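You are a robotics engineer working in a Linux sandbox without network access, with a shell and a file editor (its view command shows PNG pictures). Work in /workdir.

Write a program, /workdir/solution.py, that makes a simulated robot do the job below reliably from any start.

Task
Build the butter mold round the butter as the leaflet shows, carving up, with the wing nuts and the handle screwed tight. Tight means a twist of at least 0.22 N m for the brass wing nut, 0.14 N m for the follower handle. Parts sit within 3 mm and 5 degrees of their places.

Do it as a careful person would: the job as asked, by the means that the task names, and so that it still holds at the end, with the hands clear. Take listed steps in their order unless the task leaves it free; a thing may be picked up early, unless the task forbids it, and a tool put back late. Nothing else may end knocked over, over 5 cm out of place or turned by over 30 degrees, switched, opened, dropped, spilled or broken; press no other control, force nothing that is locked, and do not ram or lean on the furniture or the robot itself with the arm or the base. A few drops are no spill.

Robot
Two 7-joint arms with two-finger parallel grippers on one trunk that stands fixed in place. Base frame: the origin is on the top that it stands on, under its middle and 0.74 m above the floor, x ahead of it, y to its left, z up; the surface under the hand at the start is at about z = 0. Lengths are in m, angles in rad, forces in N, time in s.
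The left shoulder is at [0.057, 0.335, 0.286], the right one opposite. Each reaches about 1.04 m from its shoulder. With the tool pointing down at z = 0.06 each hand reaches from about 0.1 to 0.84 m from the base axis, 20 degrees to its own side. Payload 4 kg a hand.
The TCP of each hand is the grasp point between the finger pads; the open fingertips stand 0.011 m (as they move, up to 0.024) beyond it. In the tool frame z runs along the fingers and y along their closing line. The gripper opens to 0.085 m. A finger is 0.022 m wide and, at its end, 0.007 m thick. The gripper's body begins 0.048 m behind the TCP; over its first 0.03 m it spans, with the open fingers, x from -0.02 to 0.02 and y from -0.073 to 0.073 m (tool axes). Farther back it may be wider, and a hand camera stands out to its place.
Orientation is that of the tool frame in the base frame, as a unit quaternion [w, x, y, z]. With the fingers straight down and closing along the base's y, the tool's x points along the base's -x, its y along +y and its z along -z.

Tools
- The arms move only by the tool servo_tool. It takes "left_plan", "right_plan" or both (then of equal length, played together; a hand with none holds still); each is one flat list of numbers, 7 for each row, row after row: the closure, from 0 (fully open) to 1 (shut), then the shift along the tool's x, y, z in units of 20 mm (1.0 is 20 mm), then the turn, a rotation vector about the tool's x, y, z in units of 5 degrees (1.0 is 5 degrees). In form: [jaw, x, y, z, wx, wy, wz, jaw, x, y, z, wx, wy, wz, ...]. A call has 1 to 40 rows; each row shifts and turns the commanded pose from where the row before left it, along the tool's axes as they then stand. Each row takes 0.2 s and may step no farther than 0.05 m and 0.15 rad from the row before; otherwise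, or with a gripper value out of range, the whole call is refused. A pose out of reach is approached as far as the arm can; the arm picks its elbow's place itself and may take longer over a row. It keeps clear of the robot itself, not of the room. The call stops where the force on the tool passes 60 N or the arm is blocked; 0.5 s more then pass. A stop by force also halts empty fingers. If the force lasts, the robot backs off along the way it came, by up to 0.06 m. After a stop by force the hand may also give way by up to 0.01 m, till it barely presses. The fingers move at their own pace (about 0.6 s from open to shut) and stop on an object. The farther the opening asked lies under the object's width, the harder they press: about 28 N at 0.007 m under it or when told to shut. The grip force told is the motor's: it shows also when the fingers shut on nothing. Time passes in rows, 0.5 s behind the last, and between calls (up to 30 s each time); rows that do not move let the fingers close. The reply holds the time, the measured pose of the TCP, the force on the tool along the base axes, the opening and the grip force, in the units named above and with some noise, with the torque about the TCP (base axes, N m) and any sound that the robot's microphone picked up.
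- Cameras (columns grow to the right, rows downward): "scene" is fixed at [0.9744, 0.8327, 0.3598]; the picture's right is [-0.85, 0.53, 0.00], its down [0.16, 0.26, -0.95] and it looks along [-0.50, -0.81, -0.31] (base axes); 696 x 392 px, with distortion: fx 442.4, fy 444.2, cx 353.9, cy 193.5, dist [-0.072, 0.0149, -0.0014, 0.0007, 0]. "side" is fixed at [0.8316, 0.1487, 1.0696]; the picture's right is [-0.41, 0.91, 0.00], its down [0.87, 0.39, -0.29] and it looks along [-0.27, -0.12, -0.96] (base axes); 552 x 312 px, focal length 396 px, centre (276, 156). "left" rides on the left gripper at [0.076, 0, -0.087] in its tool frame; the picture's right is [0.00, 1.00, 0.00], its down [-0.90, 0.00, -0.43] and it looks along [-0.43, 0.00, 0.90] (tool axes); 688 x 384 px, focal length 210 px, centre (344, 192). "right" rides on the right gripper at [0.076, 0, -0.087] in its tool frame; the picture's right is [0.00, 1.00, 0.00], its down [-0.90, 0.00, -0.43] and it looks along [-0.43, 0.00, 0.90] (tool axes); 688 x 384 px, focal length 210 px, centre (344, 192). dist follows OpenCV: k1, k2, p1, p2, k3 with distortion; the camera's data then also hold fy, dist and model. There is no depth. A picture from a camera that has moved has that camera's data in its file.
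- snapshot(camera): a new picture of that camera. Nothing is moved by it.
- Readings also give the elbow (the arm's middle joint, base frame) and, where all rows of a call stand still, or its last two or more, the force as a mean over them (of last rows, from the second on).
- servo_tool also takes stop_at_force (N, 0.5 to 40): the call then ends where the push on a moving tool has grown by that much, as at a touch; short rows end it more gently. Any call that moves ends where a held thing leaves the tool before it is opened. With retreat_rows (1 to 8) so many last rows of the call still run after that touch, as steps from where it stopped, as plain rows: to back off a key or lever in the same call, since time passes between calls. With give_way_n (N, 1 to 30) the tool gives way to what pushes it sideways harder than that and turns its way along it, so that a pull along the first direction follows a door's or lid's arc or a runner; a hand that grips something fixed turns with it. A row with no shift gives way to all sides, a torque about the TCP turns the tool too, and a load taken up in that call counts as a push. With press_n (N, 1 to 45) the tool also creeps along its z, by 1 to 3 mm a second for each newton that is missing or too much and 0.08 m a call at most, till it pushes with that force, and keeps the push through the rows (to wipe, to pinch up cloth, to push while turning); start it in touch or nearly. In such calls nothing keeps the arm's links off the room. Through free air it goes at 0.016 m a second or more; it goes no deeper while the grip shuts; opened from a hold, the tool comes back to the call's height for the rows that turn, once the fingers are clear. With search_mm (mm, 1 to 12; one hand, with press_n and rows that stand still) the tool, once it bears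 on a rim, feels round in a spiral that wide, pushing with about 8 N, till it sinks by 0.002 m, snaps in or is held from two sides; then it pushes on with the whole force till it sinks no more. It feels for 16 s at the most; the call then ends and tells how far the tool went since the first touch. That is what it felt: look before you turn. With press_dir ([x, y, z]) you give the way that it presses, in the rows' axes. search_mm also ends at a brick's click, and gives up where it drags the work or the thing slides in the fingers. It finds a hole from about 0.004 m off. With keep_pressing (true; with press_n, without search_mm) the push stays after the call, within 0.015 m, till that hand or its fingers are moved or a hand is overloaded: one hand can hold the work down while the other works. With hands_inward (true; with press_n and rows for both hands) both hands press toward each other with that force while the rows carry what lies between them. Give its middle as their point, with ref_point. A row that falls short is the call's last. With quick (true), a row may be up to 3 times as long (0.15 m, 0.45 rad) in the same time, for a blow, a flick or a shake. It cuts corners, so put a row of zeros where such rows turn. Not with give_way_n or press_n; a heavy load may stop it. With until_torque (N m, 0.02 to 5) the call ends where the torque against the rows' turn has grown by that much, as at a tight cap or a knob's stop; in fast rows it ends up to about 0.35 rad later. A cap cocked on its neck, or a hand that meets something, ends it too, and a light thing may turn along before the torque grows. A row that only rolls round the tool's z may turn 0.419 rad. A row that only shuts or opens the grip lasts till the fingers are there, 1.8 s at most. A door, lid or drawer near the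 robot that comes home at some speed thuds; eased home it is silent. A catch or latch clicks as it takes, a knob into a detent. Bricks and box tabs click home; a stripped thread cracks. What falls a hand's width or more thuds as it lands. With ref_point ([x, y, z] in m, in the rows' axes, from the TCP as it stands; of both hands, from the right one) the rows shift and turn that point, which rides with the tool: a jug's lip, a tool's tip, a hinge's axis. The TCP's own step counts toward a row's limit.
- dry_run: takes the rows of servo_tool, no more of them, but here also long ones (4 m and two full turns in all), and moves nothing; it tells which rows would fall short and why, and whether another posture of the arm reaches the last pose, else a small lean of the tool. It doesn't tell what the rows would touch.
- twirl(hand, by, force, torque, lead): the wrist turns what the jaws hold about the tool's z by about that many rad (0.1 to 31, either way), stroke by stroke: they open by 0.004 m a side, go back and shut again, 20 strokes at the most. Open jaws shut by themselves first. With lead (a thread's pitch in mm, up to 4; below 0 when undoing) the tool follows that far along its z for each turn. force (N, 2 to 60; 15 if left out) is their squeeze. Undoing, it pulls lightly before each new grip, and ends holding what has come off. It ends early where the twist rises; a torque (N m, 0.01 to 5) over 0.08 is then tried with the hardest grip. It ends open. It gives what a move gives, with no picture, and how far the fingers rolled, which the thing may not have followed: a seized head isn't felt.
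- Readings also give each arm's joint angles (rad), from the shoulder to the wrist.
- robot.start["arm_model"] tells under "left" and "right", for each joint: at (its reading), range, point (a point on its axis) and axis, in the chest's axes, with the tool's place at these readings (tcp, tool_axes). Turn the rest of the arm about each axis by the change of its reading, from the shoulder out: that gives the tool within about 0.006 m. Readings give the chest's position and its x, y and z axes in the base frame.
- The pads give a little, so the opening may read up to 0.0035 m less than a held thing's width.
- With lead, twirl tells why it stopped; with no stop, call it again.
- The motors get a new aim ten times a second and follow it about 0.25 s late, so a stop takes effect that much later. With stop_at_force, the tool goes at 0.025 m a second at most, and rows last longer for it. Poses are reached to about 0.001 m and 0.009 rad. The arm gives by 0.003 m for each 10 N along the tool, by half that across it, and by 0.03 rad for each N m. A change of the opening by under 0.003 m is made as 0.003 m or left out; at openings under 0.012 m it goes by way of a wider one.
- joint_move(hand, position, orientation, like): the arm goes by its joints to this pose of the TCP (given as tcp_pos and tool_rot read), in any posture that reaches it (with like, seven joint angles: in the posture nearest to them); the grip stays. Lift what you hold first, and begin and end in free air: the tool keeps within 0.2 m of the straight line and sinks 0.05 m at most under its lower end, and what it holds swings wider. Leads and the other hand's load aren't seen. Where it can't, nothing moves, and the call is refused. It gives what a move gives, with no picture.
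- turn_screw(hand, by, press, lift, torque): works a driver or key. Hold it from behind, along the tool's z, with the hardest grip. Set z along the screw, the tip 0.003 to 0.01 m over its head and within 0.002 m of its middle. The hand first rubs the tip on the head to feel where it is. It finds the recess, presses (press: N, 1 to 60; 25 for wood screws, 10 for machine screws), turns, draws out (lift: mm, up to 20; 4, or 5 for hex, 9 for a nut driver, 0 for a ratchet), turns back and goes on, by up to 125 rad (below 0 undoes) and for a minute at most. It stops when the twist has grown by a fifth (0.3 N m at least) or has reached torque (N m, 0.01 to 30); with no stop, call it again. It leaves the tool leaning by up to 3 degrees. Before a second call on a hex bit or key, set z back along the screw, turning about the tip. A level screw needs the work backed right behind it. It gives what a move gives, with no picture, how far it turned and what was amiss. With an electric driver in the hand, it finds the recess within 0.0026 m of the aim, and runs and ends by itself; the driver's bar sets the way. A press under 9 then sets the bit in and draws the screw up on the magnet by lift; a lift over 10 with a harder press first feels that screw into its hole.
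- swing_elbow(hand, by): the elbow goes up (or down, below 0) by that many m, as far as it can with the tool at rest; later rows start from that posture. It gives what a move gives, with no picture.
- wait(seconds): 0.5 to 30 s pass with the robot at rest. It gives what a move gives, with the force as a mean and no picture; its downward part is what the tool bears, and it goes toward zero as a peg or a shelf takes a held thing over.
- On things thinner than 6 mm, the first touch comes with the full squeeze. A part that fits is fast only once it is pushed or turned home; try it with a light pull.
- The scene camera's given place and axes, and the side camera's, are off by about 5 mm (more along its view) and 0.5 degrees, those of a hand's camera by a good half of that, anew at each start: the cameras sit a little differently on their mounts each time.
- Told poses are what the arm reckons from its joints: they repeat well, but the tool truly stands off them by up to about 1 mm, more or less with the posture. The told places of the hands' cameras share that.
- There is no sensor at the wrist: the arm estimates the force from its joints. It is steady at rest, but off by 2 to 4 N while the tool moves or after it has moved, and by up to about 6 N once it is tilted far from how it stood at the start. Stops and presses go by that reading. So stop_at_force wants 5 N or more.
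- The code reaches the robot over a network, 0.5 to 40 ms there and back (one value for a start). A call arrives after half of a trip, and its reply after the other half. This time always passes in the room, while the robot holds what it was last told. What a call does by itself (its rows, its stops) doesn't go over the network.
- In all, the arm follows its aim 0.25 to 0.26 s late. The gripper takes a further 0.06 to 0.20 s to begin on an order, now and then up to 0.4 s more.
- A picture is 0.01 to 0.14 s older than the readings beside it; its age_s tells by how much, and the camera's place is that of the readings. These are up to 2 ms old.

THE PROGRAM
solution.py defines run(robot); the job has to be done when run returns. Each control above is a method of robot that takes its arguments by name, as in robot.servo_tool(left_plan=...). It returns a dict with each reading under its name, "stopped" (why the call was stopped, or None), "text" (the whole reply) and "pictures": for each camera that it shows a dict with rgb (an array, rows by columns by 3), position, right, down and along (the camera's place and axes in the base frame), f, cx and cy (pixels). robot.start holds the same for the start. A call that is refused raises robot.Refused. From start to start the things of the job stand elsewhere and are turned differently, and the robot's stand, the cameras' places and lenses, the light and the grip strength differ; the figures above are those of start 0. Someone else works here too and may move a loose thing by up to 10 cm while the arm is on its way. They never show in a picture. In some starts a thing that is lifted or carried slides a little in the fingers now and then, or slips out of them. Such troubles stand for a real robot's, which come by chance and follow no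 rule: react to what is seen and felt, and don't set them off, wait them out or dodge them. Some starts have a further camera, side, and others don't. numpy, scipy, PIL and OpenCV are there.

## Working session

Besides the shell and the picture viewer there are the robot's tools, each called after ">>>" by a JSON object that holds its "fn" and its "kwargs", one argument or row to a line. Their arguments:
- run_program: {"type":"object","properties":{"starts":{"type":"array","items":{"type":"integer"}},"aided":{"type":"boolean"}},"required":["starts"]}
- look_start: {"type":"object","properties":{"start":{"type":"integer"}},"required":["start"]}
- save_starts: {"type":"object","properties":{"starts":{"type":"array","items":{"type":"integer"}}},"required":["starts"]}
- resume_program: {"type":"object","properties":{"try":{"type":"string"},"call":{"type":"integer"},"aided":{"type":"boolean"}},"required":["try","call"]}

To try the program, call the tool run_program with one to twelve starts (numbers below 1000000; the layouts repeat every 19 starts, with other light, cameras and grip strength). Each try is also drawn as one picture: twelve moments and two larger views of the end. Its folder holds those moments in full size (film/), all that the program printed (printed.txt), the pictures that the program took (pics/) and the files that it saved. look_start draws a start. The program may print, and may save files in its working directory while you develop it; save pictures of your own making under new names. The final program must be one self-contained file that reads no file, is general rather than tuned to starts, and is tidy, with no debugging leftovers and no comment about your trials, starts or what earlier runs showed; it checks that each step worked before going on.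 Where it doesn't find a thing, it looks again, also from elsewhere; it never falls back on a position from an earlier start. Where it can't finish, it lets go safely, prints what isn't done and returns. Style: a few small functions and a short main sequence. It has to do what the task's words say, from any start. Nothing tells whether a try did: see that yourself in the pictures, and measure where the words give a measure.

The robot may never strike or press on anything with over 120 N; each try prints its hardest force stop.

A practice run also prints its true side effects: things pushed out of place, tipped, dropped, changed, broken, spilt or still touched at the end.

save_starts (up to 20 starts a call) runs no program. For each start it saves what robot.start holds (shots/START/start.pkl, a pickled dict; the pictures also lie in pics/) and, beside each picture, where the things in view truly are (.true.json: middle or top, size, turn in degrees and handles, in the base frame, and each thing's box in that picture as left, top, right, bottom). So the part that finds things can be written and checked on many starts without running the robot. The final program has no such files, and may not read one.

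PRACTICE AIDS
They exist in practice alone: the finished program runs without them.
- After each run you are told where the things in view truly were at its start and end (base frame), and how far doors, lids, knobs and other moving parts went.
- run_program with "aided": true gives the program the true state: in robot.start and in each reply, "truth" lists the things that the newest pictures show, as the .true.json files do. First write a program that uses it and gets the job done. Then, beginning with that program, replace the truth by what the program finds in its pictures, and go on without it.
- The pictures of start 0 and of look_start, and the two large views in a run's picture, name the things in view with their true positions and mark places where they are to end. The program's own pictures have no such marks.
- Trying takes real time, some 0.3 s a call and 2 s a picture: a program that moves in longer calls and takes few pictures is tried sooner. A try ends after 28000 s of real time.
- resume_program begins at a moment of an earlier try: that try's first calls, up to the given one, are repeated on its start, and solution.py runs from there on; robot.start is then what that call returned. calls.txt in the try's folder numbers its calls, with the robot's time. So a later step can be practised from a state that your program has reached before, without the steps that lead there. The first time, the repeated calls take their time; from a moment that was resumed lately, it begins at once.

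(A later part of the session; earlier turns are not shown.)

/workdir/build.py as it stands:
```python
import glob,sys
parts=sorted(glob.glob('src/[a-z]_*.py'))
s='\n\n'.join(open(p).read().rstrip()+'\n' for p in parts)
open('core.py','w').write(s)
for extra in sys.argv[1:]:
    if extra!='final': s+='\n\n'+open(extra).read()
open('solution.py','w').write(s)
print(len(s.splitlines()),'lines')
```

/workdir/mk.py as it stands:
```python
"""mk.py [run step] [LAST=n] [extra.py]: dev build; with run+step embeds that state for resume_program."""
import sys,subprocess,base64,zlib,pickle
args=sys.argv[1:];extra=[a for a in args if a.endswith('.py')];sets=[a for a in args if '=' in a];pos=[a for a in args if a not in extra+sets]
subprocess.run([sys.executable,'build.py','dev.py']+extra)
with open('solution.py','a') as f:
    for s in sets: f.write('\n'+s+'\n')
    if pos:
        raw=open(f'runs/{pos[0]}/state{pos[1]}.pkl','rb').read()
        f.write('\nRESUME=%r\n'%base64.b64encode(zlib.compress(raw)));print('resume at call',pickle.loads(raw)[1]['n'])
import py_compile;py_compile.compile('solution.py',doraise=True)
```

View /workdir/v/a.png

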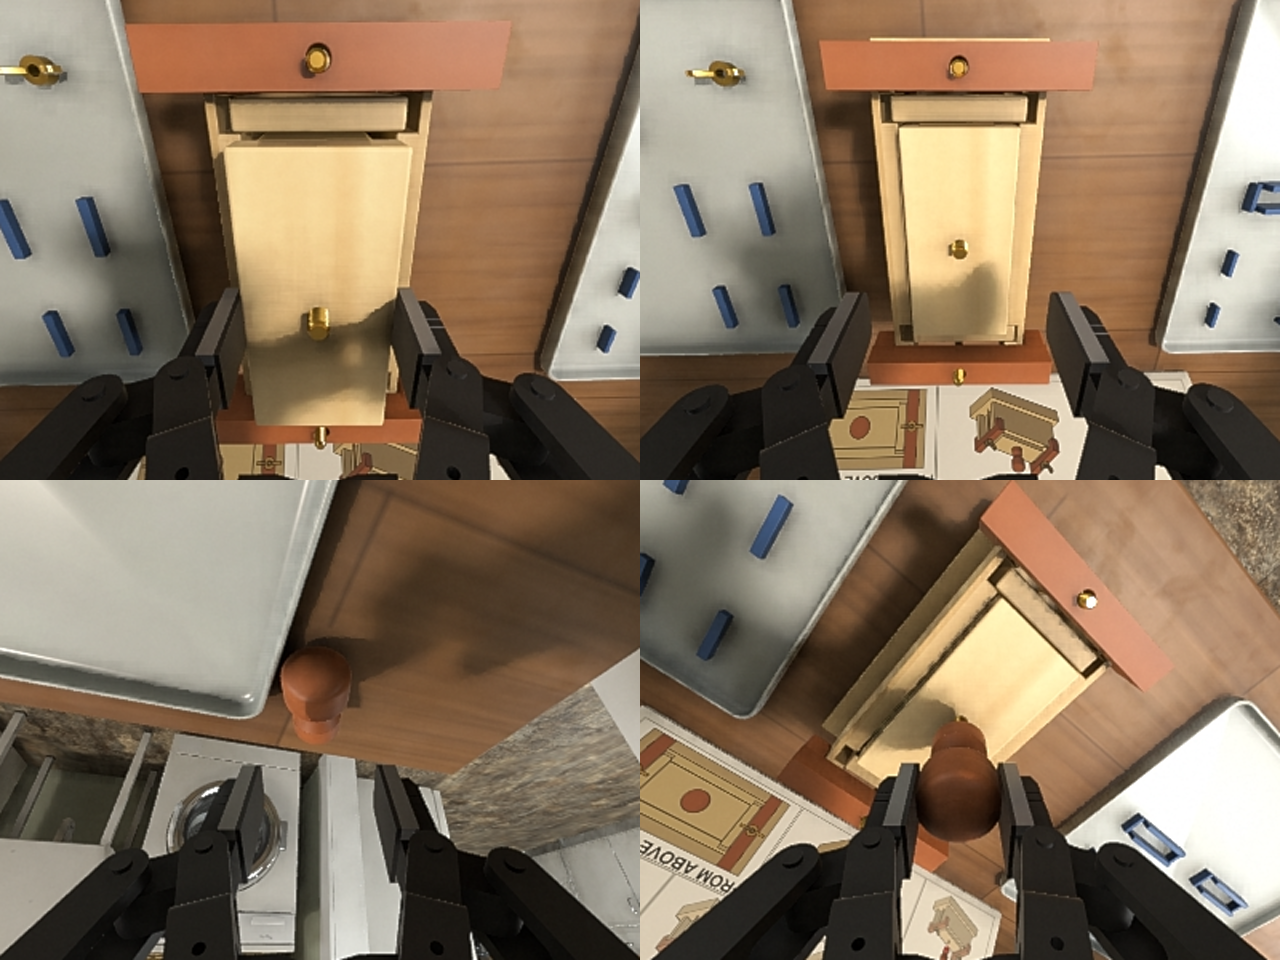

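```bash
cd /workdir && ls && wc -l src/*.py exp.py dev.py mk.py build.py
```

```text
__pycache__
build.py
calL0.pkl
core.py
dev.py
ds.py
dv.py
exp.py
exp2.py
exp_screw.py
explib.py
geo.py
meas.py
mk.py
mont.py
pics
runs
shots
solution.py
src
start0
t_crop.py
t_search.py
truth.py
v
  158 src/a_geometry.py
  336 src/b_vision.py
  150 src/c_arm.py
   89 src/d_bench.py
  118 src/e_steps.py
  110 exp.py
   56 dev.py
   10 mk.py
    8 build.py
 1035 total
```

```bash
cd /workdir && cat src/a_geometry.py
```

```text
"""Builds the butter mold round the butter, in the order that its leaflet shows.

Lengths are in mm and angles in degrees; a pose is a 4 x 4 matrix in the robot's base frame.
Parts are found by fitting their edges to the pictures of the hand cameras.
"""
import functools
import itertools

import cv2
import numpy as np
from scipy.spatial import ConvexHull
from scipy.spatial.transform import Rotation


class Trouble(Exception):
    """A step did not work."""


# ---------------------------------------------------------------- poses

def frame(x=0., y=0., z=0., yaw=0., pitch=0., roll=0.):
    pose = np.eye(4)
    pose[:3, :3] = Rotation.from_euler("ZYX", [yaw, pitch, roll], degrees=True).as_matrix()
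    pose[:3, 3] = x, y, z
    return pose


def from_twist(twist):
    """The pose for a shift and a rotation vector."""
    pose = frame(*twist[:3])
    pose[:3, :3] = Rotation.from_rotvec(twist[3:], degrees=True).as_matrix()
    return pose


def to_twist(pose):
    return np.r_[pose[:3, 3], Rotation.from_matrix(pose[:3, :3]).as_rotvec(degrees=True)]


def apply(pose, points):
    return np.asarray(points, float) @ pose[:3, :3].T + pose[:3, 3]


def heading(vector):
    return np.degrees(np.arctan2(vector[1], vector[0]))


def wrap(angle, period=360):
    return (angle + period / 2) % period - period / 2


def unit(vectors):
    return vectors / np.maximum(np.linalg.norm(vectors, axis=-1, keepdims=True), 1e-9)


def apart(a, b):
    """The level distance between two poses."""
    return np.linalg.norm(a[:2, 3] - b[:2, 3])


inv = np.linalg.inv


# ---------------------------------------------------------------- shapes

def box(x0, x1, y0, y1, z0, z1):
    return np.array(list(itertools.product((x0, x1), (y0, y1), (z0, z1))), float)


def turned(profile, x=0.):
    """A piece turned on a lathe, from (radius, height) pairs."""
    angles = np.radians(np.arange(0, 360, 15))
    return np.array([(x + r * np.cos(a), r * np.sin(a), z) for r, z in profile for a in angles])


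def mirrored(piece, axis=0):
    return [piece, piece * (1 - 2 * np.eye(3)[axis])]


class Shape:
    """A union of convex pieces, with sample points along its edges."""

    def __init__(self, pieces, holes=(), spacing=2.5):
        hulls = [ConvexHull(piece) for piece in pieces]
        self.pieces = pieces
        self.solids = [np.unique(hull.equations.round(5), axis=0) for hull in hulls]
        edges = []
        for hull, own in zip(hulls, self.solids):
            samples = np.array(list(self.edge_samples(hull, spacing)))
            for solid in self.solids:
                if solid is not own:
                    samples = samples[depth_outside(solid, samples[:, 0]) > .02]
            edges.append(samples)
        for (x, z, radius), a in itertools.product(holes, np.radians(np.arange(0, 360, 24))):
            out = np.array([np.cos(a), np.sin(a), 0])
            edges.append([[radius * out + (x, 0, z), (-out[1], out[0], 0), (0, 0, 1), -out]])
        self.points, self.tangents, self.face_a, self.face_b = np.concatenate(edges).transpose(1, 0, 2)
        self.core = self.points - 2.5 * unit(self.face_a + self.face_b)
        self.points = self.points - EDGE_ROUNDING * unit(self.face_a + self.face_b)
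        self.low, self.high = np.vstack(pieces).min(0), np.vstack(pieces).max(0)

    @staticmethod
    def edge_samples(hull, spacing):
        """Yields a point, the tangent and the normals of the two faces that meet there."""
        normals = hull.equations[:, :3]
        for i, corner in np.ndindex(hull.neighbors.shape):
            j = hull.neighbors[i, corner]
            if j > i and normals[i] @ normals[j] < .9999:
                a, b = hull.points[np.delete(hull.simplices[i], corner)]
                count = max(1, int(np.linalg.norm(b - a) / spacing))
                for t in (np.arange(count) + .5) / count:
                    yield a + t * (b - a), unit(b - a), normals[i], normals[j]

    def distance(self, points):
        """How far points lie outside (at least), or inside when below zero."""
        return np.min([depth_outside(solid, points) for solid in self.solids], axis=0)

    def hides(self, eye, points):
        hidden = np.zeros(len(points), bool)
        for solid in self.solids:
            slope = (points - eye) @ solid[:, :3].T
            cut = -(solid[:, :3] @ eye + solid[:, 3] + .35) / np.where(slope == 0, 1e-9, slope)
            hidden |= np.where(slope < 0, cut, 0).max(1) < np.where(slope >= 0, cut, 1).min(1, initial=1)
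        return hidden


def depth_outside(solid, points):
    return (points @ solid[:, :3].T + solid[:, 3]).max(1)


def tray(rim):
    return Shape([box(-146, 146, -136, 136, 0, 4), *mirrored(box(146, 150, -132, 132, 0, rim)),
                  *mirrored(box(-142, 142, 136, 140, 0, rim), 1)], spacing=6)


EDGE_ROUNDING = .25
STUD_X, STUD_TOP, WALL_TOP = 83, 124, 100
WING = [(5.5, 9.5), (7, 3), (10.5, 3.5), (18, 12), (18, 17), (16, 19.6), (13, 20), (11, 18.5)]

# Each part has its origin in the middle of its underside, its length along x and its top toward z.
SHAPES = {
    "base": Shape([box(-105, 105, -56, 56, 0, 16), box(-92.5, 92.5, -28.7, 28.7, 16, 30),
                   *mirrored(box(-92.5, 92.5, 41.3, 56, 16, 30), 1), *mirrored(box(92.5, 105, -56, 56, 16, 30)),
                   *mirrored(turned([(2.8, 30), (3, 123), (2, STUD_TOP)], STUD_X)),
                   *mirrored(turned([(3.1, 30), (3.1, 36), (2.1, 37)], 45))]),
    "plate": Shape([box(-59.5, 59.5, -28, 28, 0, 12)], holes=[(-45, 12, 3.6), (45, 12, 3.6)]),
    "butter": Shape([box(-54.8, 54.8, -25.6, 25.6, .3, 51.6)]),
    "side board": Shape([box(-92, 92, -6, 1, 0, 84), box(-60.2, 60.2, 1, 6, 0, 84),
                         *mirrored(box(73.2, 92, 1, 6, 0, 84))]),
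    "end board": Shape([box(-32.3, 32.3, -6, 6, 0, 70)]),
    "yoke": Shape([box(-56, 56, -9, 9, 16, 32), *mirrored(box(42, 56, -9, 9, 0, 16))], holes=[(0, 32, 3.9)]),
    "wing nut": Shape([turned([(8, 0), (8, 9.5)]),
                       *mirrored(np.array([(x, y, z) for x, z in WING for y in (-2.1, 2.1)]))],
                      holes=[(0, 9.5, 3)], spacing=1.5),
    "follower": Shape([box(-59.5, 59.5, -28, 28, 0, 16), turned([(3.5, 16), (3.5, 25), (2.5, 26)])]),
    "handle": Shape([turned([(13, 0), (13, 12), (10, 21)]),
                     turned([(10, 21), (16, 30), (16, 47), (9, 52), (3, 53)])]),
    "tray": tray(18),
}
```

```bash
cd /workdir && cat src/b_vision.py
```

```text
# ---------------------------------------------------------------- things and the gripper

class Thing:
    def __init__(self, kind, pose):
        self.kind, self.pose = kind, pose

    @property
    def shape(self):
        return SHAPES[self.kind]

    @property
    def middle(self):
        return apply(self.pose, (self.shape.low + self.shape.high) / 2)

    @property
    def upright(self):
        return self.pose[2, 2] > .9


def finger_reach(opening):
    """How far the fingertips stand beyond the TCP: they move on an arc as they close."""
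    return np.sqrt(57.5 ** 2 - (opening / 2 - 5.65) ** 2) - 33.3


def gripper_pieces(opening):
    """Pads, finger backs, links and palm in the tool frame."""
    pad, tip = opening / 2, finger_reach(opening)
    link = np.vstack([box(-15, 15, pad + 3, pad + 20, tip - 52, tip - 40), box(-20, 20, 5, 62 + pad / 4, -80, -62)])
    back = np.vstack([box(-11, 11, pad + 6, pad + 11, tip - 20, tip - 17), box(-13, 13, pad + 6, pad + 19, tip - 45, tip - 38)])
    return [*mirrored(box(-11, 11, pad, pad + 7, tip - 38, tip), 1), *mirrored(back, 1), *mirrored(link, 1),
            box(-17, 17, -42, 42, -70, -48), box(-30, 30, -43, 43, -150, -70)]


# ---------------------------------------------------------------- pictures

class View:
    """One picture of a hand camera, with the pose that the tool had."""

    def __init__(self, picture, tool, opening, camera):
        self.picture, self.tool, self.camera = picture, tool, camera
        self.rgb = cv2.GaussianBlur(picture["rgb"].astype(np.float32), (0, 0), .6)
        self.focal = np.array([picture["f"], picture.get("fy", picture["f"])])
        self.centre = np.array([picture["cx"], picture["cy"]]) - .5
        self.clear = self.mask(apply(tool, piece) for piece in gripper_pieces(opening))
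        self.clear[:6] = self.clear[-6:] = self.clear[:, :6] = self.clear[:, -6:] = 0

    @property
    def eye(self):
        return self.tool @ self.camera.mount

    def pixels(self, seen):
        """Where points, given in the camera's frame, appear."""
        flat = seen[..., :2] / np.maximum(seen[..., 2:], 5)
        if "dist" in self.picture:
            k1, k2 = self.picture["dist"][:2]
            r2 = np.minimum((flat ** 2).sum(-1, keepdims=True), 4)
            flat = flat * (1 + k1 * r2 + k2 * r2 ** 2)
        return flat * self.focal + self.centre

    def project(self, points):
        return self.pixels(apply(inv(self.eye), points))

    def mask(self, pieces):
        """Zero where convex pieces cover the picture, one elsewhere."""
        free = np.ones(self.rgb.shape[:2], np.float32)
        for piece in pieces:
            cv2.fillConvexPoly(free, cv2.convexHull(self.project(piece).round().astype(np.int32)), 0)
        return cv2.erode(free, np.ones((5, 5)))

    def free_of(self, things):
        return self.mask(apply(t.pose, piece) for t in things if t.kind != "tray" for piece in t.shape.pieces)


def sample(image, pixels):
    grid = np.float32(pixels).reshape(len(pixels), -1, 2)
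    return cv2.remap(image, grid, None, cv2.INTER_LINEAR).reshape(pixels.shape[:-1] + image.shape[2:])


def ramp(value, zero, one):
    return np.clip((value - zero) / (one - zero), 0, 1)


def table_hue(views):
    """The table top's hue, against which the woods and the brass are told apart."""
    top = np.stack(np.meshgrid(np.arange(360, 680, 5.), np.arange(-560, 560, 5.), [0.]), -1)[:, :, 0]
    colours = np.vstack([sample(v.rgb, v.project(top))[sample(v.clear, v.project(top)) > .9] for v in views])
    hue, saturation, value = cv2.cvtColor(colours[None] / 255, cv2.COLOR_RGB2HSV)[0].T
    return np.median(hue[(saturation > .22) & (value > .25) & (value < .95) & (hue < 60)])


def likeness(kind, rgb, table_hue):
    """How well colours suit a kind of thing, from 0 to 1. Pale things may be burnt out to white."""
    hue, saturation, value = np.moveaxis(cv2.cvtColor(rgb / 255, cv2.COLOR_RGB2HSV), -1, 0)
    if kind in ("plate", "yoke", "handle"):
        return ramp(hue, table_hue - 1.5, table_hue - 4.5) * ramp(saturation, .3, .42) * ramp(value, .12, .2)
    if kind == "wing nut":
        return ramp(hue, table_hue + 4, table_hue + 9) * ramp(hue, 80, 66) * ramp(saturation, .36, .52)
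    if kind == "tray":
        return ramp(saturation, .35, .22)
    pale = ramp(hue, table_hue + 2, table_hue + 7) * ramp(hue, 85, 70) * ramp(saturation, .1, .2) * ramp(value, .3, .5)
    return np.maximum(pale, ramp(value, .93, .98))


# ---------------------------------------------------------------- fitting a part's edges

def visible_edges(view, thing, others):
    """The part's edge samples that the picture should show: base frame points, pixels and normals."""
    shape, eye = thing.shape, view.eye[:3, 3]
    local_eye = apply(inv(thing.pose), eye)
    rays = local_eye - shape.points
    front_a, front_b = (rays * shape.face_a).sum(1) > 0, (rays * shape.face_b).sum(1) > 0
    sharp = (shape.face_a * shape.face_b).sum(1) < .3
    outline = front_a != front_b
    index = np.flatnonzero(outline | (front_a & sharp))
    index = index[~shape.hides(local_eye, shape.points[index])]
    points = apply(thing.pose, shape.points[index])
    pixels = view.project(points)
    if not len(index):
        return points, pixels, pixels, outline[index]
    along = unit(view.project(points + shape.tangents[index] @ thing.pose[:3, :3].T) - pixels)
    normals = along[:, ::-1] * (1, -1)
    keep = sample(view.clear, pixels) > .99
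    for other in others:
        if other is not thing and other.kind != "tray" and apart(other.pose, thing.pose) < 260:
            back = inv(other.pose)
            keep &= ~other.shape.hides(apply(back, eye), apply(back, points))
    offsets = pixels[None] - pixels[:, None]
    across, lengthwise = (abs((offsets * d[:, None]).sum(-1)) for d in (normals, along))
    crowded = (across > .7) & (across < 2.8) & (lengthwise < 2.2) & (outline[index][None] | ~outline[index][:, None])
    keep &= ~crowded.any(1)
    return points[keep], pixels[keep], normals[keep], outline[index][keep]


def edge_offsets(view, pixels, normals, reach):
    """For each sample: how far along its normal the best edge lies, and that edge's contrast."""
    steps = np.arange(-reach - 2, reach + 2.01, .25)
    along = normals[:, ::-1] * (1, -1)
    line = pixels[:, None] + steps[:, None] * normals[:, None]
    before, on, after = (sample(view.rgb, line + side * along[:, None]) for side in (-1.2, 0, 1.2))
    profile = (before + on + after) / 3
    contrast = np.linalg.norm(profile[:, 8:] - profile[:, :-8], axis=-1)
    slant = np.linalg.norm(after - before, axis=-1)[:, 4:-4]
    steps, rows = steps[4:-4], np.arange(len(pixels))
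    peak = (contrast >= np.roll(contrast, 1, 1)) & (contrast > np.roll(contrast, -1, 1)) & (slant < .6 * contrast + 3)
    merit = peak * (abs(steps) <= reach) * np.sqrt(contrast) * np.exp(-.5 * (steps / reach) ** 2)
    best = np.clip(merit.argmax(1), 2, len(steps) - 3)
    a, b, c = (contrast[rows, best + k] for k in (-2, 0, 2))
    fine = np.clip(.25 * (a - c) / np.minimum(a - 2 * b + c, -1e-6), -.3, .3)
    return steps[best] + fine, b * (merit.max(1) > 0)


def edge_terms(view, thing, others, reach):
    """Points, their pixel errors, weights and the errors' gradients in the base frame."""
    points, pixels, normals, outline = visible_edges(view, thing, others)
    if not len(points):
        return points, np.zeros(0), np.zeros(0), points, outline
    offsets, contrast = edge_offsets(view, pixels, normals, reach)
    slopes = np.stack([((view.project(points + step) - pixels) * normals).sum(1) for step in np.eye(3)], 1)
    return points, offsets, ramp(contrast, 7, 22), slopes, outline


def twist_rows(axes, points, slopes):
    """The errors' gradients by a shift and turn about the given axes."""
    local, slopes = apply(inv(axes), points), slopes @ axes[:3, :3]
    return np.hstack([slopes, np.radians(np.cross(local, slopes))])


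def robust_step(rows, errors, weights, prior, so_far, scale):
    """A weighted least squares step that ignores stray edges and heeds the prior spreads."""
    step = np.zeros(len(prior))
    for softness in (2, 1.4, 1, 1):
        w = weights / (1 + ((errors - rows @ step) / (scale * softness)) ** 2) ** 2 / EDGE_NOISE ** 2
        step = np.linalg.solve((rows.T * w) @ rows + np.diag(prior ** -2.), (rows.T * w) @ errors - so_far * prior ** -2.)
    return step


EDGE_NOISE = 1.2
RESTING = np.array([30, 30, 3, .15, .15, 20])


def fit(thing, views, others, prior=RESTING, axes=None, reaches=(5, 3, 2, 1.5)):
    """Returns the thing moved onto the pictures' edges. The prior spreads refer to the given axes."""
    axes = frame(*thing.middle) if axes is None else axes
    others = [other for other in others if other is not thing]
    moved, twist = Thing(thing.kind, thing.pose), np.zeros(6)
    for reach in reaches:
        points, errors, weights, slopes, _ = map(np.concatenate, zip(*(edge_terms(v, moved, others, reach) for v in views)))
        rows = twist_rows(axes @ frame(*twist[:3]), points, slopes)
        twist += robust_step(rows, errors, weights, np.asarray(prior, float), twist, reach / 2.5)
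        moved.pose = axes @ from_twist(twist) @ inv(axes) @ thing.pose
    return moved


def agreement(thing, views, others):
    """The share of the part's expected edges that the pictures show; zero if too little is in sight."""
    _, errors, weights, _, outline = map(np.concatenate, zip(*(edge_terms(v, thing, others, 2) for v in views)))
    stake = np.where(outline, 1, .4)
    return (stake * weights * ramp(abs(errors), 1.3, .6)).sum() / max(stake.sum(), 16)


def calibrate(camera, base, views):
    """Finds the camera's true place on the hand from pictures of the base taken all round."""
    prior, total = np.array([30, 30, .5, .05, .05, 20, 3, 3, 6, .4, .4, .4]), np.zeros(12)
    base.pose = frame(*base.pose[:2, 3], 0, heading(base.pose[:, 0]))
    axes, base_before, mount_before = frame(*base.middle), base.pose, camera.mount
    for reach in (7, 5, 3, 2, 1.5, 1.5):
        terms = []
        for view in views:
            points, errors, weights, slopes, _ = edge_terms(view, base, [], reach)
            terms.append((np.hstack([twist_rows(axes, points, slopes), -twist_rows(view.eye, points, slopes)]),
                          errors, weights))
        total += robust_step(*map(np.concatenate, zip(*terms)), prior, total, reach / 2.5)
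        base.pose = axes @ from_twist(total[:6]) @ inv(axes) @ base_before
        camera.mount = mount_before @ from_twist(total[6:])


# ---------------------------------------------------------------- searching for a part

# The ways in which each kind may rest: the pose at no turn, and the height at which its outline is sharpest.
RESTS = {
    "base": [(frame(), 30)],
    "tray": [(frame(), 18)],
    "plate": [(frame(z=12), 24), (frame(z=2), 14)],
    "butter": [(frame(z=4), 56)],
    "side board": [(frame(z=4), 88)],
    "end board": [(frame(z=4), 74)],
    "yoke": [(frame(z=2), 34)],
    "wing nut": [(frame(z=3), 15), (frame(y=10, z=10, roll=90), 11), (frame(z=24, roll=180), 16)],
    "follower": [(frame(z=12), 28), (frame(z=2), 18)],
    "handle": [(frame(y=26, z=15, roll=85), 18), (frame(z=2), 44)],
}


def plan_picture(kind, views, xs, ys, height, known):
    """The pictures, less the known things, on a level plane: two channels of edge direction and one of colour."""
    grid = np.stack([*np.meshgrid(xs, ys), np.full((len(ys), len(xs)), height)], -1)
    total, count = 0, 0
    for view in views:
        pixels = view.project(grid)
        flat, clear = sample(view.rgb, pixels), sample(view.clear * view.free_of(known), pixels)[..., None]
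        gx, gy = (cv2.Sobel(flat, -1, *order) / 4 for order in ((1, 0), (0, 1)))
        cos2, sin2, power = (gx * gx - gy * gy).sum(-1), 2 * (gx * gy).sum(-1), (gx * gx + gy * gy).sum(-1)
        total += clear * np.stack([cos2 / (power + 900), sin2 / (power + 900),
                                   likeness(kind, flat, view.camera.table_hue)], -1)
        count += clear
    return cv2.GaussianBlur(np.float32(total / np.maximum(count, 1)), (0, 0), .8)


def outline_from_above(shape, pose, height):
    """Edge points and their directions near a height, as seen from above."""
    eye = apply(inv(pose), (0, 0, 2000))
    front_a, front_b = ((faces @ unit(eye)) > .05 for faces in (shape.face_a, shape.face_b))
    points, tangents = apply(pose, shape.points), shape.tangents @ pose[:3, :3].T
    keep = (front_a != front_b) & ~shape.hides(eye, shape.points) & (abs(tangents[:, 2]) < .8)
    keep &= abs(points[:, 2] - height) < 10
    return points[keep, :2], np.arctan2(tangents[keep, 1], tangents[keep, 0])


@functools.cache
def template(kind, way, yaw, cell):
    """What plan_picture should look like round the part when it rests in that way."""
    rest, height = RESTS[kind][way]
    shape, pose = SHAPES[kind], frame(yaw=yaw) @ rest
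    corners = [apply(pose, piece)[:, :2] / cell for piece in shape.pieces]
    half = int(abs(np.vstack(corners)).max()) + 5
    cos2, sin2, inner = np.zeros((3, 2 * half + 1, 2 * half + 1), np.float32)
    points, directions = outline_from_above(shape, pose, height)
    cols, rows = (points / cell + half).round().astype(int).T
    np.add.at(cos2, (rows, cols), -np.cos(2 * directions) / len(points))
    np.add.at(sin2, (rows, cols), -np.sin(2 * directions) / len(points))
    for piece in corners:
        cv2.fillConvexPoly(inner, cv2.convexHull(np.int32((piece + half) * 16)), 1, shift=4)
    rim = cv2.dilate(inner, np.ones((7, 7))) - cv2.dilate(inner, np.ones((3, 3)))
    return cos2, sin2, .6 * inner / inner.sum() - .3 * rim / rim.sum()


def candidates(kind, views, area, known, number):
    """The most likely poses of a kind of part within an area (x0, x1, y0, y1)."""
    size = np.linalg.norm(SHAPES[kind].high - SHAPES[kind].low)
    cell = 1.5 * (1 + size // 150)
    xs, ys = (np.arange(low - size / 2, high + size / 2, cell) for low, high in (area[:2], area[2:]))
    inside = ((ys >= area[2]) & (ys <= area[3]))[:, None] & (xs >= area[0]) & (xs <= area[1])
    for way, (rest, height) in enumerate(RESTS[kind]):
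        channels = cv2.split(plan_picture(kind, views, xs, ys, height, known))
        one_sided = kind == "side board" or abs(rest[2, 2]) < .9
        best, best_yaw = np.full(inside.shape, -9.), np.zeros(inside.shape)
        for yaw in np.arange(0, 360 if one_sided else 180, min(10, 260 * cell / size)):
            kernels = template(kind, way, yaw, cell)
            score = sum(cv2.filter2D(c, -1, k, borderType=cv2.BORDER_CONSTANT) for c, k in zip(channels, kernels))
            best_yaw[score > best] = yaw
            best = np.maximum(best, score)
        best[~inside] = -9
        for _ in range(number):
            row, col = np.unravel_index(best.argmax(), best.shape)
            if best[row, col] > .25:
                yield frame(xs[col], ys[row], 0, best_yaw[row, col]) @ rest
            best[max(row - 6, 0):row + 7, max(col - 6, 0):col + 7] = -9


def colour_agreement(thing, views):
    """How well the colours just inside the part's upper edges suit it."""
    points = apply(thing.pose, thing.shape.core)
    points = points[points[:, 2] >= np.median(points[:, 2])]
    total = count = 0
    for view in views:
        pixels = view.project(points)[None]
        clear = sample(view.clear, pixels)
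        total += (clear * likeness(thing.kind, sample(view.rgb, pixels), view.camera.table_hue)).sum()
        count += clear.sum()
    return total / max(count, 1)


def overlap(a, b):
    """Whether two things would take up the same room."""
    if "tray" in (a.kind, b.kind):
        return a.kind == b.kind and apart(a.pose, b.pose) < 200
    return any((p.shape.distance(apply(inv(p.pose) @ q.pose, q.shape.core)) < -.5).mean() > .02 for p, q in ((a, b), (b, a)))


def search(kind, views, area, others, number=1):
    """Up to that many things of a kind that the pictures show in an area, the surest first."""
    scored = []
    for pose in candidates(kind, views, area, others, number + 3):
        for yaw in (0, 180) if kind == "side board" else (0,):
            thing = fit(Thing(kind, pose @ frame(yaw=yaw)), views, others, LOOSE)
            scored.append((agreement(thing, views, others) * min(1, .3 + colour_agreement(thing, views)), thing))
    found = []
    for score, thing in sorted(scored, key=lambda pair: -pair[0]):
        thing.score = score
        if score > SURE and len(found) < number and not any(overlap(thing, other) for other in found + others):
            found.append(thing)
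    return found


LOOSE = np.array([30, 30, 3, 1.5, 1.5, 20])
SURE = .2
```

```bash
cd /workdir && cat src/c_arm.py src/d_bench.py
```

```text
# ---------------------------------------------------------------- arms

DOWN = np.diag([-1., 1, -1, 1])
TOUCH = 6


def tool_at(x, y, z, yaw=0., tilt=0.):
    """A tool pose with the fingers down and the camera toward the yaw's -x; a tilt above zero lowers the camera."""
    return frame(x, y, z, yaw, -tilt) @ DOWN


def tool_numbers(pose):
    return np.r_[pose[:3, 3], Rotation.from_matrix((pose @ DOWN)[:3, :3]).as_euler("ZYX", degrees=True)]


def raised(pose, height):
    return frame(z=height) @ pose


def camera_pose(picture):
    pose = frame(*picture["position"] * 1000)
    pose[:3, :3] = Rotation.from_matrix(np.transpose([picture[axis] for axis in ("right", "down", "along")])).as_matrix()
    return pose


@functools.cache
def hand_shape(opening):
    """The gripper with its camera and the wrist."""
    camera = apply(frame(76, 0, -87, pitch=-25.5), box(-22, 22, -22, 22, -26, 2))
    return Shape([*gripper_pieces(opening), camera, turned([(47, -105), (47, -300)]), box(0, 75, -45, 45, -190, -150)], spacing=4)


class Arm:
    """One arm with its gripper and camera."""

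    def __init__(self, robot, side):
        self.robot, self.side, self.sign = robot, side, 1 if side == "left" else -1
        self.reading = robot.start
        self.aim, self.jaw = self.tool, 0.
        self.mount = self.told_mount = inv(self.tool) @ camera_pose(robot.start["pictures"][side])
        self.table_hue = None
        self.held = self.grip = None

    def call(self, control, **arguments):
        self.reading = getattr(self.robot, control)(**arguments)

    def read(self, name):
        return np.array(self.reading[f"{self.side}_{name}"], float)

    @property
    def tool(self):
        pose = frame(*self.read("tcp_pos") * 1000)
        pose[:3, :3] = Rotation.from_quat(np.roll(self.read("tool_rot"), -1)).as_matrix()
        return pose

    @property
    def opening(self):
        return float(self.read("grip_width")) * 1000

    def outward(self, pose):
        """The direction from the shoulder to a pose."""
        return heading(pose[:2, 3] - (57, 335 * self.sign))

    def wrist_angle(self, pose):
        """About how far the last joint stands from the middle of its range at a pose."""
        return wrap(tool_numbers(pose)[3] - self.outward(pose) - 170 * self.sign)

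    def path(self, goals):
        """Poses a row apart through the goals, turning the way that the last joint allows."""
        poses, last = [], self.aim
        wrist = -self.sign * np.degrees(self.read("joint angles")[6])
        for goal in goals:
            start = tool_numbers(last)
            change = tool_numbers(goal) - start
            change[3] = wrap(change[3])
            wrist += change[3] - wrap(self.outward(goal) - self.outward(last))
            if abs(wrist) > 180 and abs(change[3]) > 15:
                change[3], wrist = change[3] + wrap(wrist) - wrist, wrap(wrist)
            count = int(max(np.linalg.norm(change[:3]) / 40, np.linalg.norm(change[3:]) / 7.5)) + 1
            poses += [frame(*start + change * (i + 1) / count) @ DOWN for i in range(count)]
            last = goal
        return poses

    def rows(self, poses):
        steps = [to_twist(inv(a) @ b) / (20, 20, 20, 5, 5, 5) for a, b in zip([self.aim] + poses, poses)]
        return {f"{self.side}_plan": [float(number) for step in steps for number in (self.jaw, *step)]}

    def play(self, poses, **options):
        """Runs through the poses; false if the arm was stopped on the way."""
        for first in range(0, len(poses), 40):
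            part = poses[first:first + 40]
            self.call("servo_tool", **self.rows(part), **options)
            miss = to_twist(inv(part[-1]) @ self.tool)
            if self.reading["stopped"] or np.linalg.norm(miss[:3]) > 6 or np.linalg.norm(miss[3:]) > 3:
                self.aim = self.tool
                return False
            self.aim = part[-1]
        return True

    def move(self, *goals):
        if not self.play(self.path(goals)):
            raise Trouble(f"the {self.side} arm was held up")

    def feel_to(self, *goals, force=TOUCH):
        """Moves till it touches something; returns how far above the goal it ended."""
        self.play(self.path(goals), stop_at_force=force)
        return self.tool[2, 3] - goals[-1][2, 3]

    def set_opening(self, opening):
        """The fingers go to this opening with the next move."""
        self.jaw = float(np.clip(1 - opening / 85.3, 0, 1))

    def work_fingers(self, opening):
        self.set_opening(opening)
        self.play([self.aim] * 3)

    def lowest(self, pose):
        """How far the hand, and what it holds, hang below the TCP at a pose."""
        points = np.vstack(hand_shape(0).pieces + ([apply(self.grip, self.held.shape.points)] if self.held else []))
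        return -(points @ pose[2, :3]).min()

    def travel(self, goal, height):
        """Goes up, over and down, passing with everything above a height."""
        level = height + max(self.lowest(self.aim), self.lowest(goal))
        over = [raised(pose, max(0, level - pose[2, 3])) for pose in (self.aim, goal)]
        self.move(*over, goal)

    def settle(self, goal, point):
        """Comes down on a goal till the point, which rides with the tool, stands true: tiny steps stick."""
        aim = goal
        for _ in range(4):
            self.feel_to(raised(aim, 6), aim)
            miss = to_twist(inv(frame(*point)) @ self.tool @ inv(goal) @ frame(*point))
            if np.linalg.norm(miss[:2]) < .3 and abs(miss[5]) < .15:
                break
            aim = frame(*point) @ frame(*-miss[:2], yaw=-miss[5]) @ inv(frame(*point)) @ aim

    def look(self):
        self.call("wait", seconds=.5)
        picture = self.robot.snapshot(camera=self.side)["pictures"][self.side]
        tool = self.tool
        tool[:3, :3] = (camera_pose(picture) @ inv(self.told_mount))[:3, :3]
        if self.held:
            self.held.pose = tool @ self.grip
        return View(picture, tool, self.opening, self)

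    def facing(self, point, distance, yaw, tilt):
        """The tool pose from which the camera looks straight at a point."""
        eye = tool_at(0, 0, 0, yaw, tilt) @ self.told_mount
        return tool_at(*(point - apply(eye, (0, 0, distance))), yaw, tilt)
# ---------------------------------------------------------------- knowing where things are

PARTS = {"plate": 1, "butter": 1, "side board": 2, "end board": 2, "yoke": 2, "wing nut": 2, "follower": 1, "handle": 1}
TABLE = (300, 730, -600, 600)
HELD = np.array([3, .5, 3, .2, 3, .3])
PLACED = np.array([2, 2, 1, .5, .5, 2])


class Bench:
    """The arms, the loose things and the mold as far as it is built."""

    def __init__(self, robot):
        self.arms = [Arm(robot, "left"), Arm(robot, "right")]
        self.loose, self.mold = [], []

    @property
    def things(self):
        return self.mold + self.loose

    @property
    def base(self):
        return self.mold[0]

    @property
    def headroom(self):
        """The height above which the hands may travel."""
        return 15 + max([STUD_TOP] + [apply(t.pose, t.shape.points)[:, 2].max() for t in self.mold])

    def built(self, kind):
        return [thing for thing in self.mold if thing.kind == kind]

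    def take_turn(self, arm):
        """Sends the other arm to its own side."""
        other = self.arms[arm is self.arms[0]]
        rest = tool_at(480, 450 * other.sign, 250, 180 - 40 * other.sign)
        if apart(other.aim, rest) > 5:
            other.travel(rest, self.headroom)

    def look_from(self, arm, pose):
        self.take_turn(arm)
        arm.travel(pose, self.headroom)
        return arm.look()

    def survey(self, arm):
        """Pictures of the arm's half of the table."""
        spots = [(430, 400), (580, 400), (580, 150), (430, 150)]
        return [self.look_from(arm, tool_at(x - 60, y * arm.sign, 210, 180, -10)) for x, y in spots]

    def circle(self, arm, point, distance, count):
        """Pictures of a point from several sides."""
        middle = arm.outward(frame(*point)) + 170 * arm.sign
        return [self.look_from(arm, arm.facing(point, distance, middle + turn, (-20, 12)[i % 2]))
                for i, turn in enumerate(np.linspace(-120, 120, count))]

    def take_stock(self):
        """Finds the base, calibrates both cameras on it, then finds the other things."""
        surveys = [self.survey(arm) for arm in self.arms]
        for arm, views in zip(self.arms, surveys):
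            arm.table_hue = table_hue(views)
        self.mold = search("base", surveys[0][2:] + surveys[1][2:], (330, 700, -250, 250), [])
        if not self.mold:
            raise Trouble("the base is not to be seen")
        for arm in self.arms[::-1]:
            calibrate(arm, self.base, self.circle(arm, apply(self.base.pose, (0, 0, 30)), 255, 4))
        for kind, number in {"tray": 2, **PARTS}.items():
            self.loose += search(kind, surveys[0] + surveys[1], TABLE, self.things, number)

    def refit_mold(self, view):
        """Follows the base, which slides easily, with all that is on it."""
        moved = fit(self.base, [view], self.things, np.array([30, 30, 1, .05, .05, 20]))
        shift = moved.pose @ inv(self.base.pose)
        for thing in self.mold:
            thing.pose = shift @ thing.pose

    def refit_held(self, arm, view):
        axes = view.tool @ frame(z=finger_reach(arm.opening) - 5)
        arm.held.pose = fit(arm.held, [view], self.things, HELD, axes).pose
        arm.grip = inv(view.tool) @ arm.held.pose

    def clearance(self, pose, opening, ignore):
        """The gap between the hand at a pose and the table or anything known on it."""
        hand = hand_shape(round(opening))
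        points = apply(pose, hand.points)
        gaps = [points[:, 2].min() + 2]
        for thing in self.things:
            if thing is not ignore and apart(thing.pose, pose) < 400:
                gaps.append(thing.shape.distance(apply(inv(thing.pose), points)).min())
                gaps.append(hand.distance(apply(inv(pose) @ thing.pose, thing.shape.points)).min())
        return min(gaps)
```

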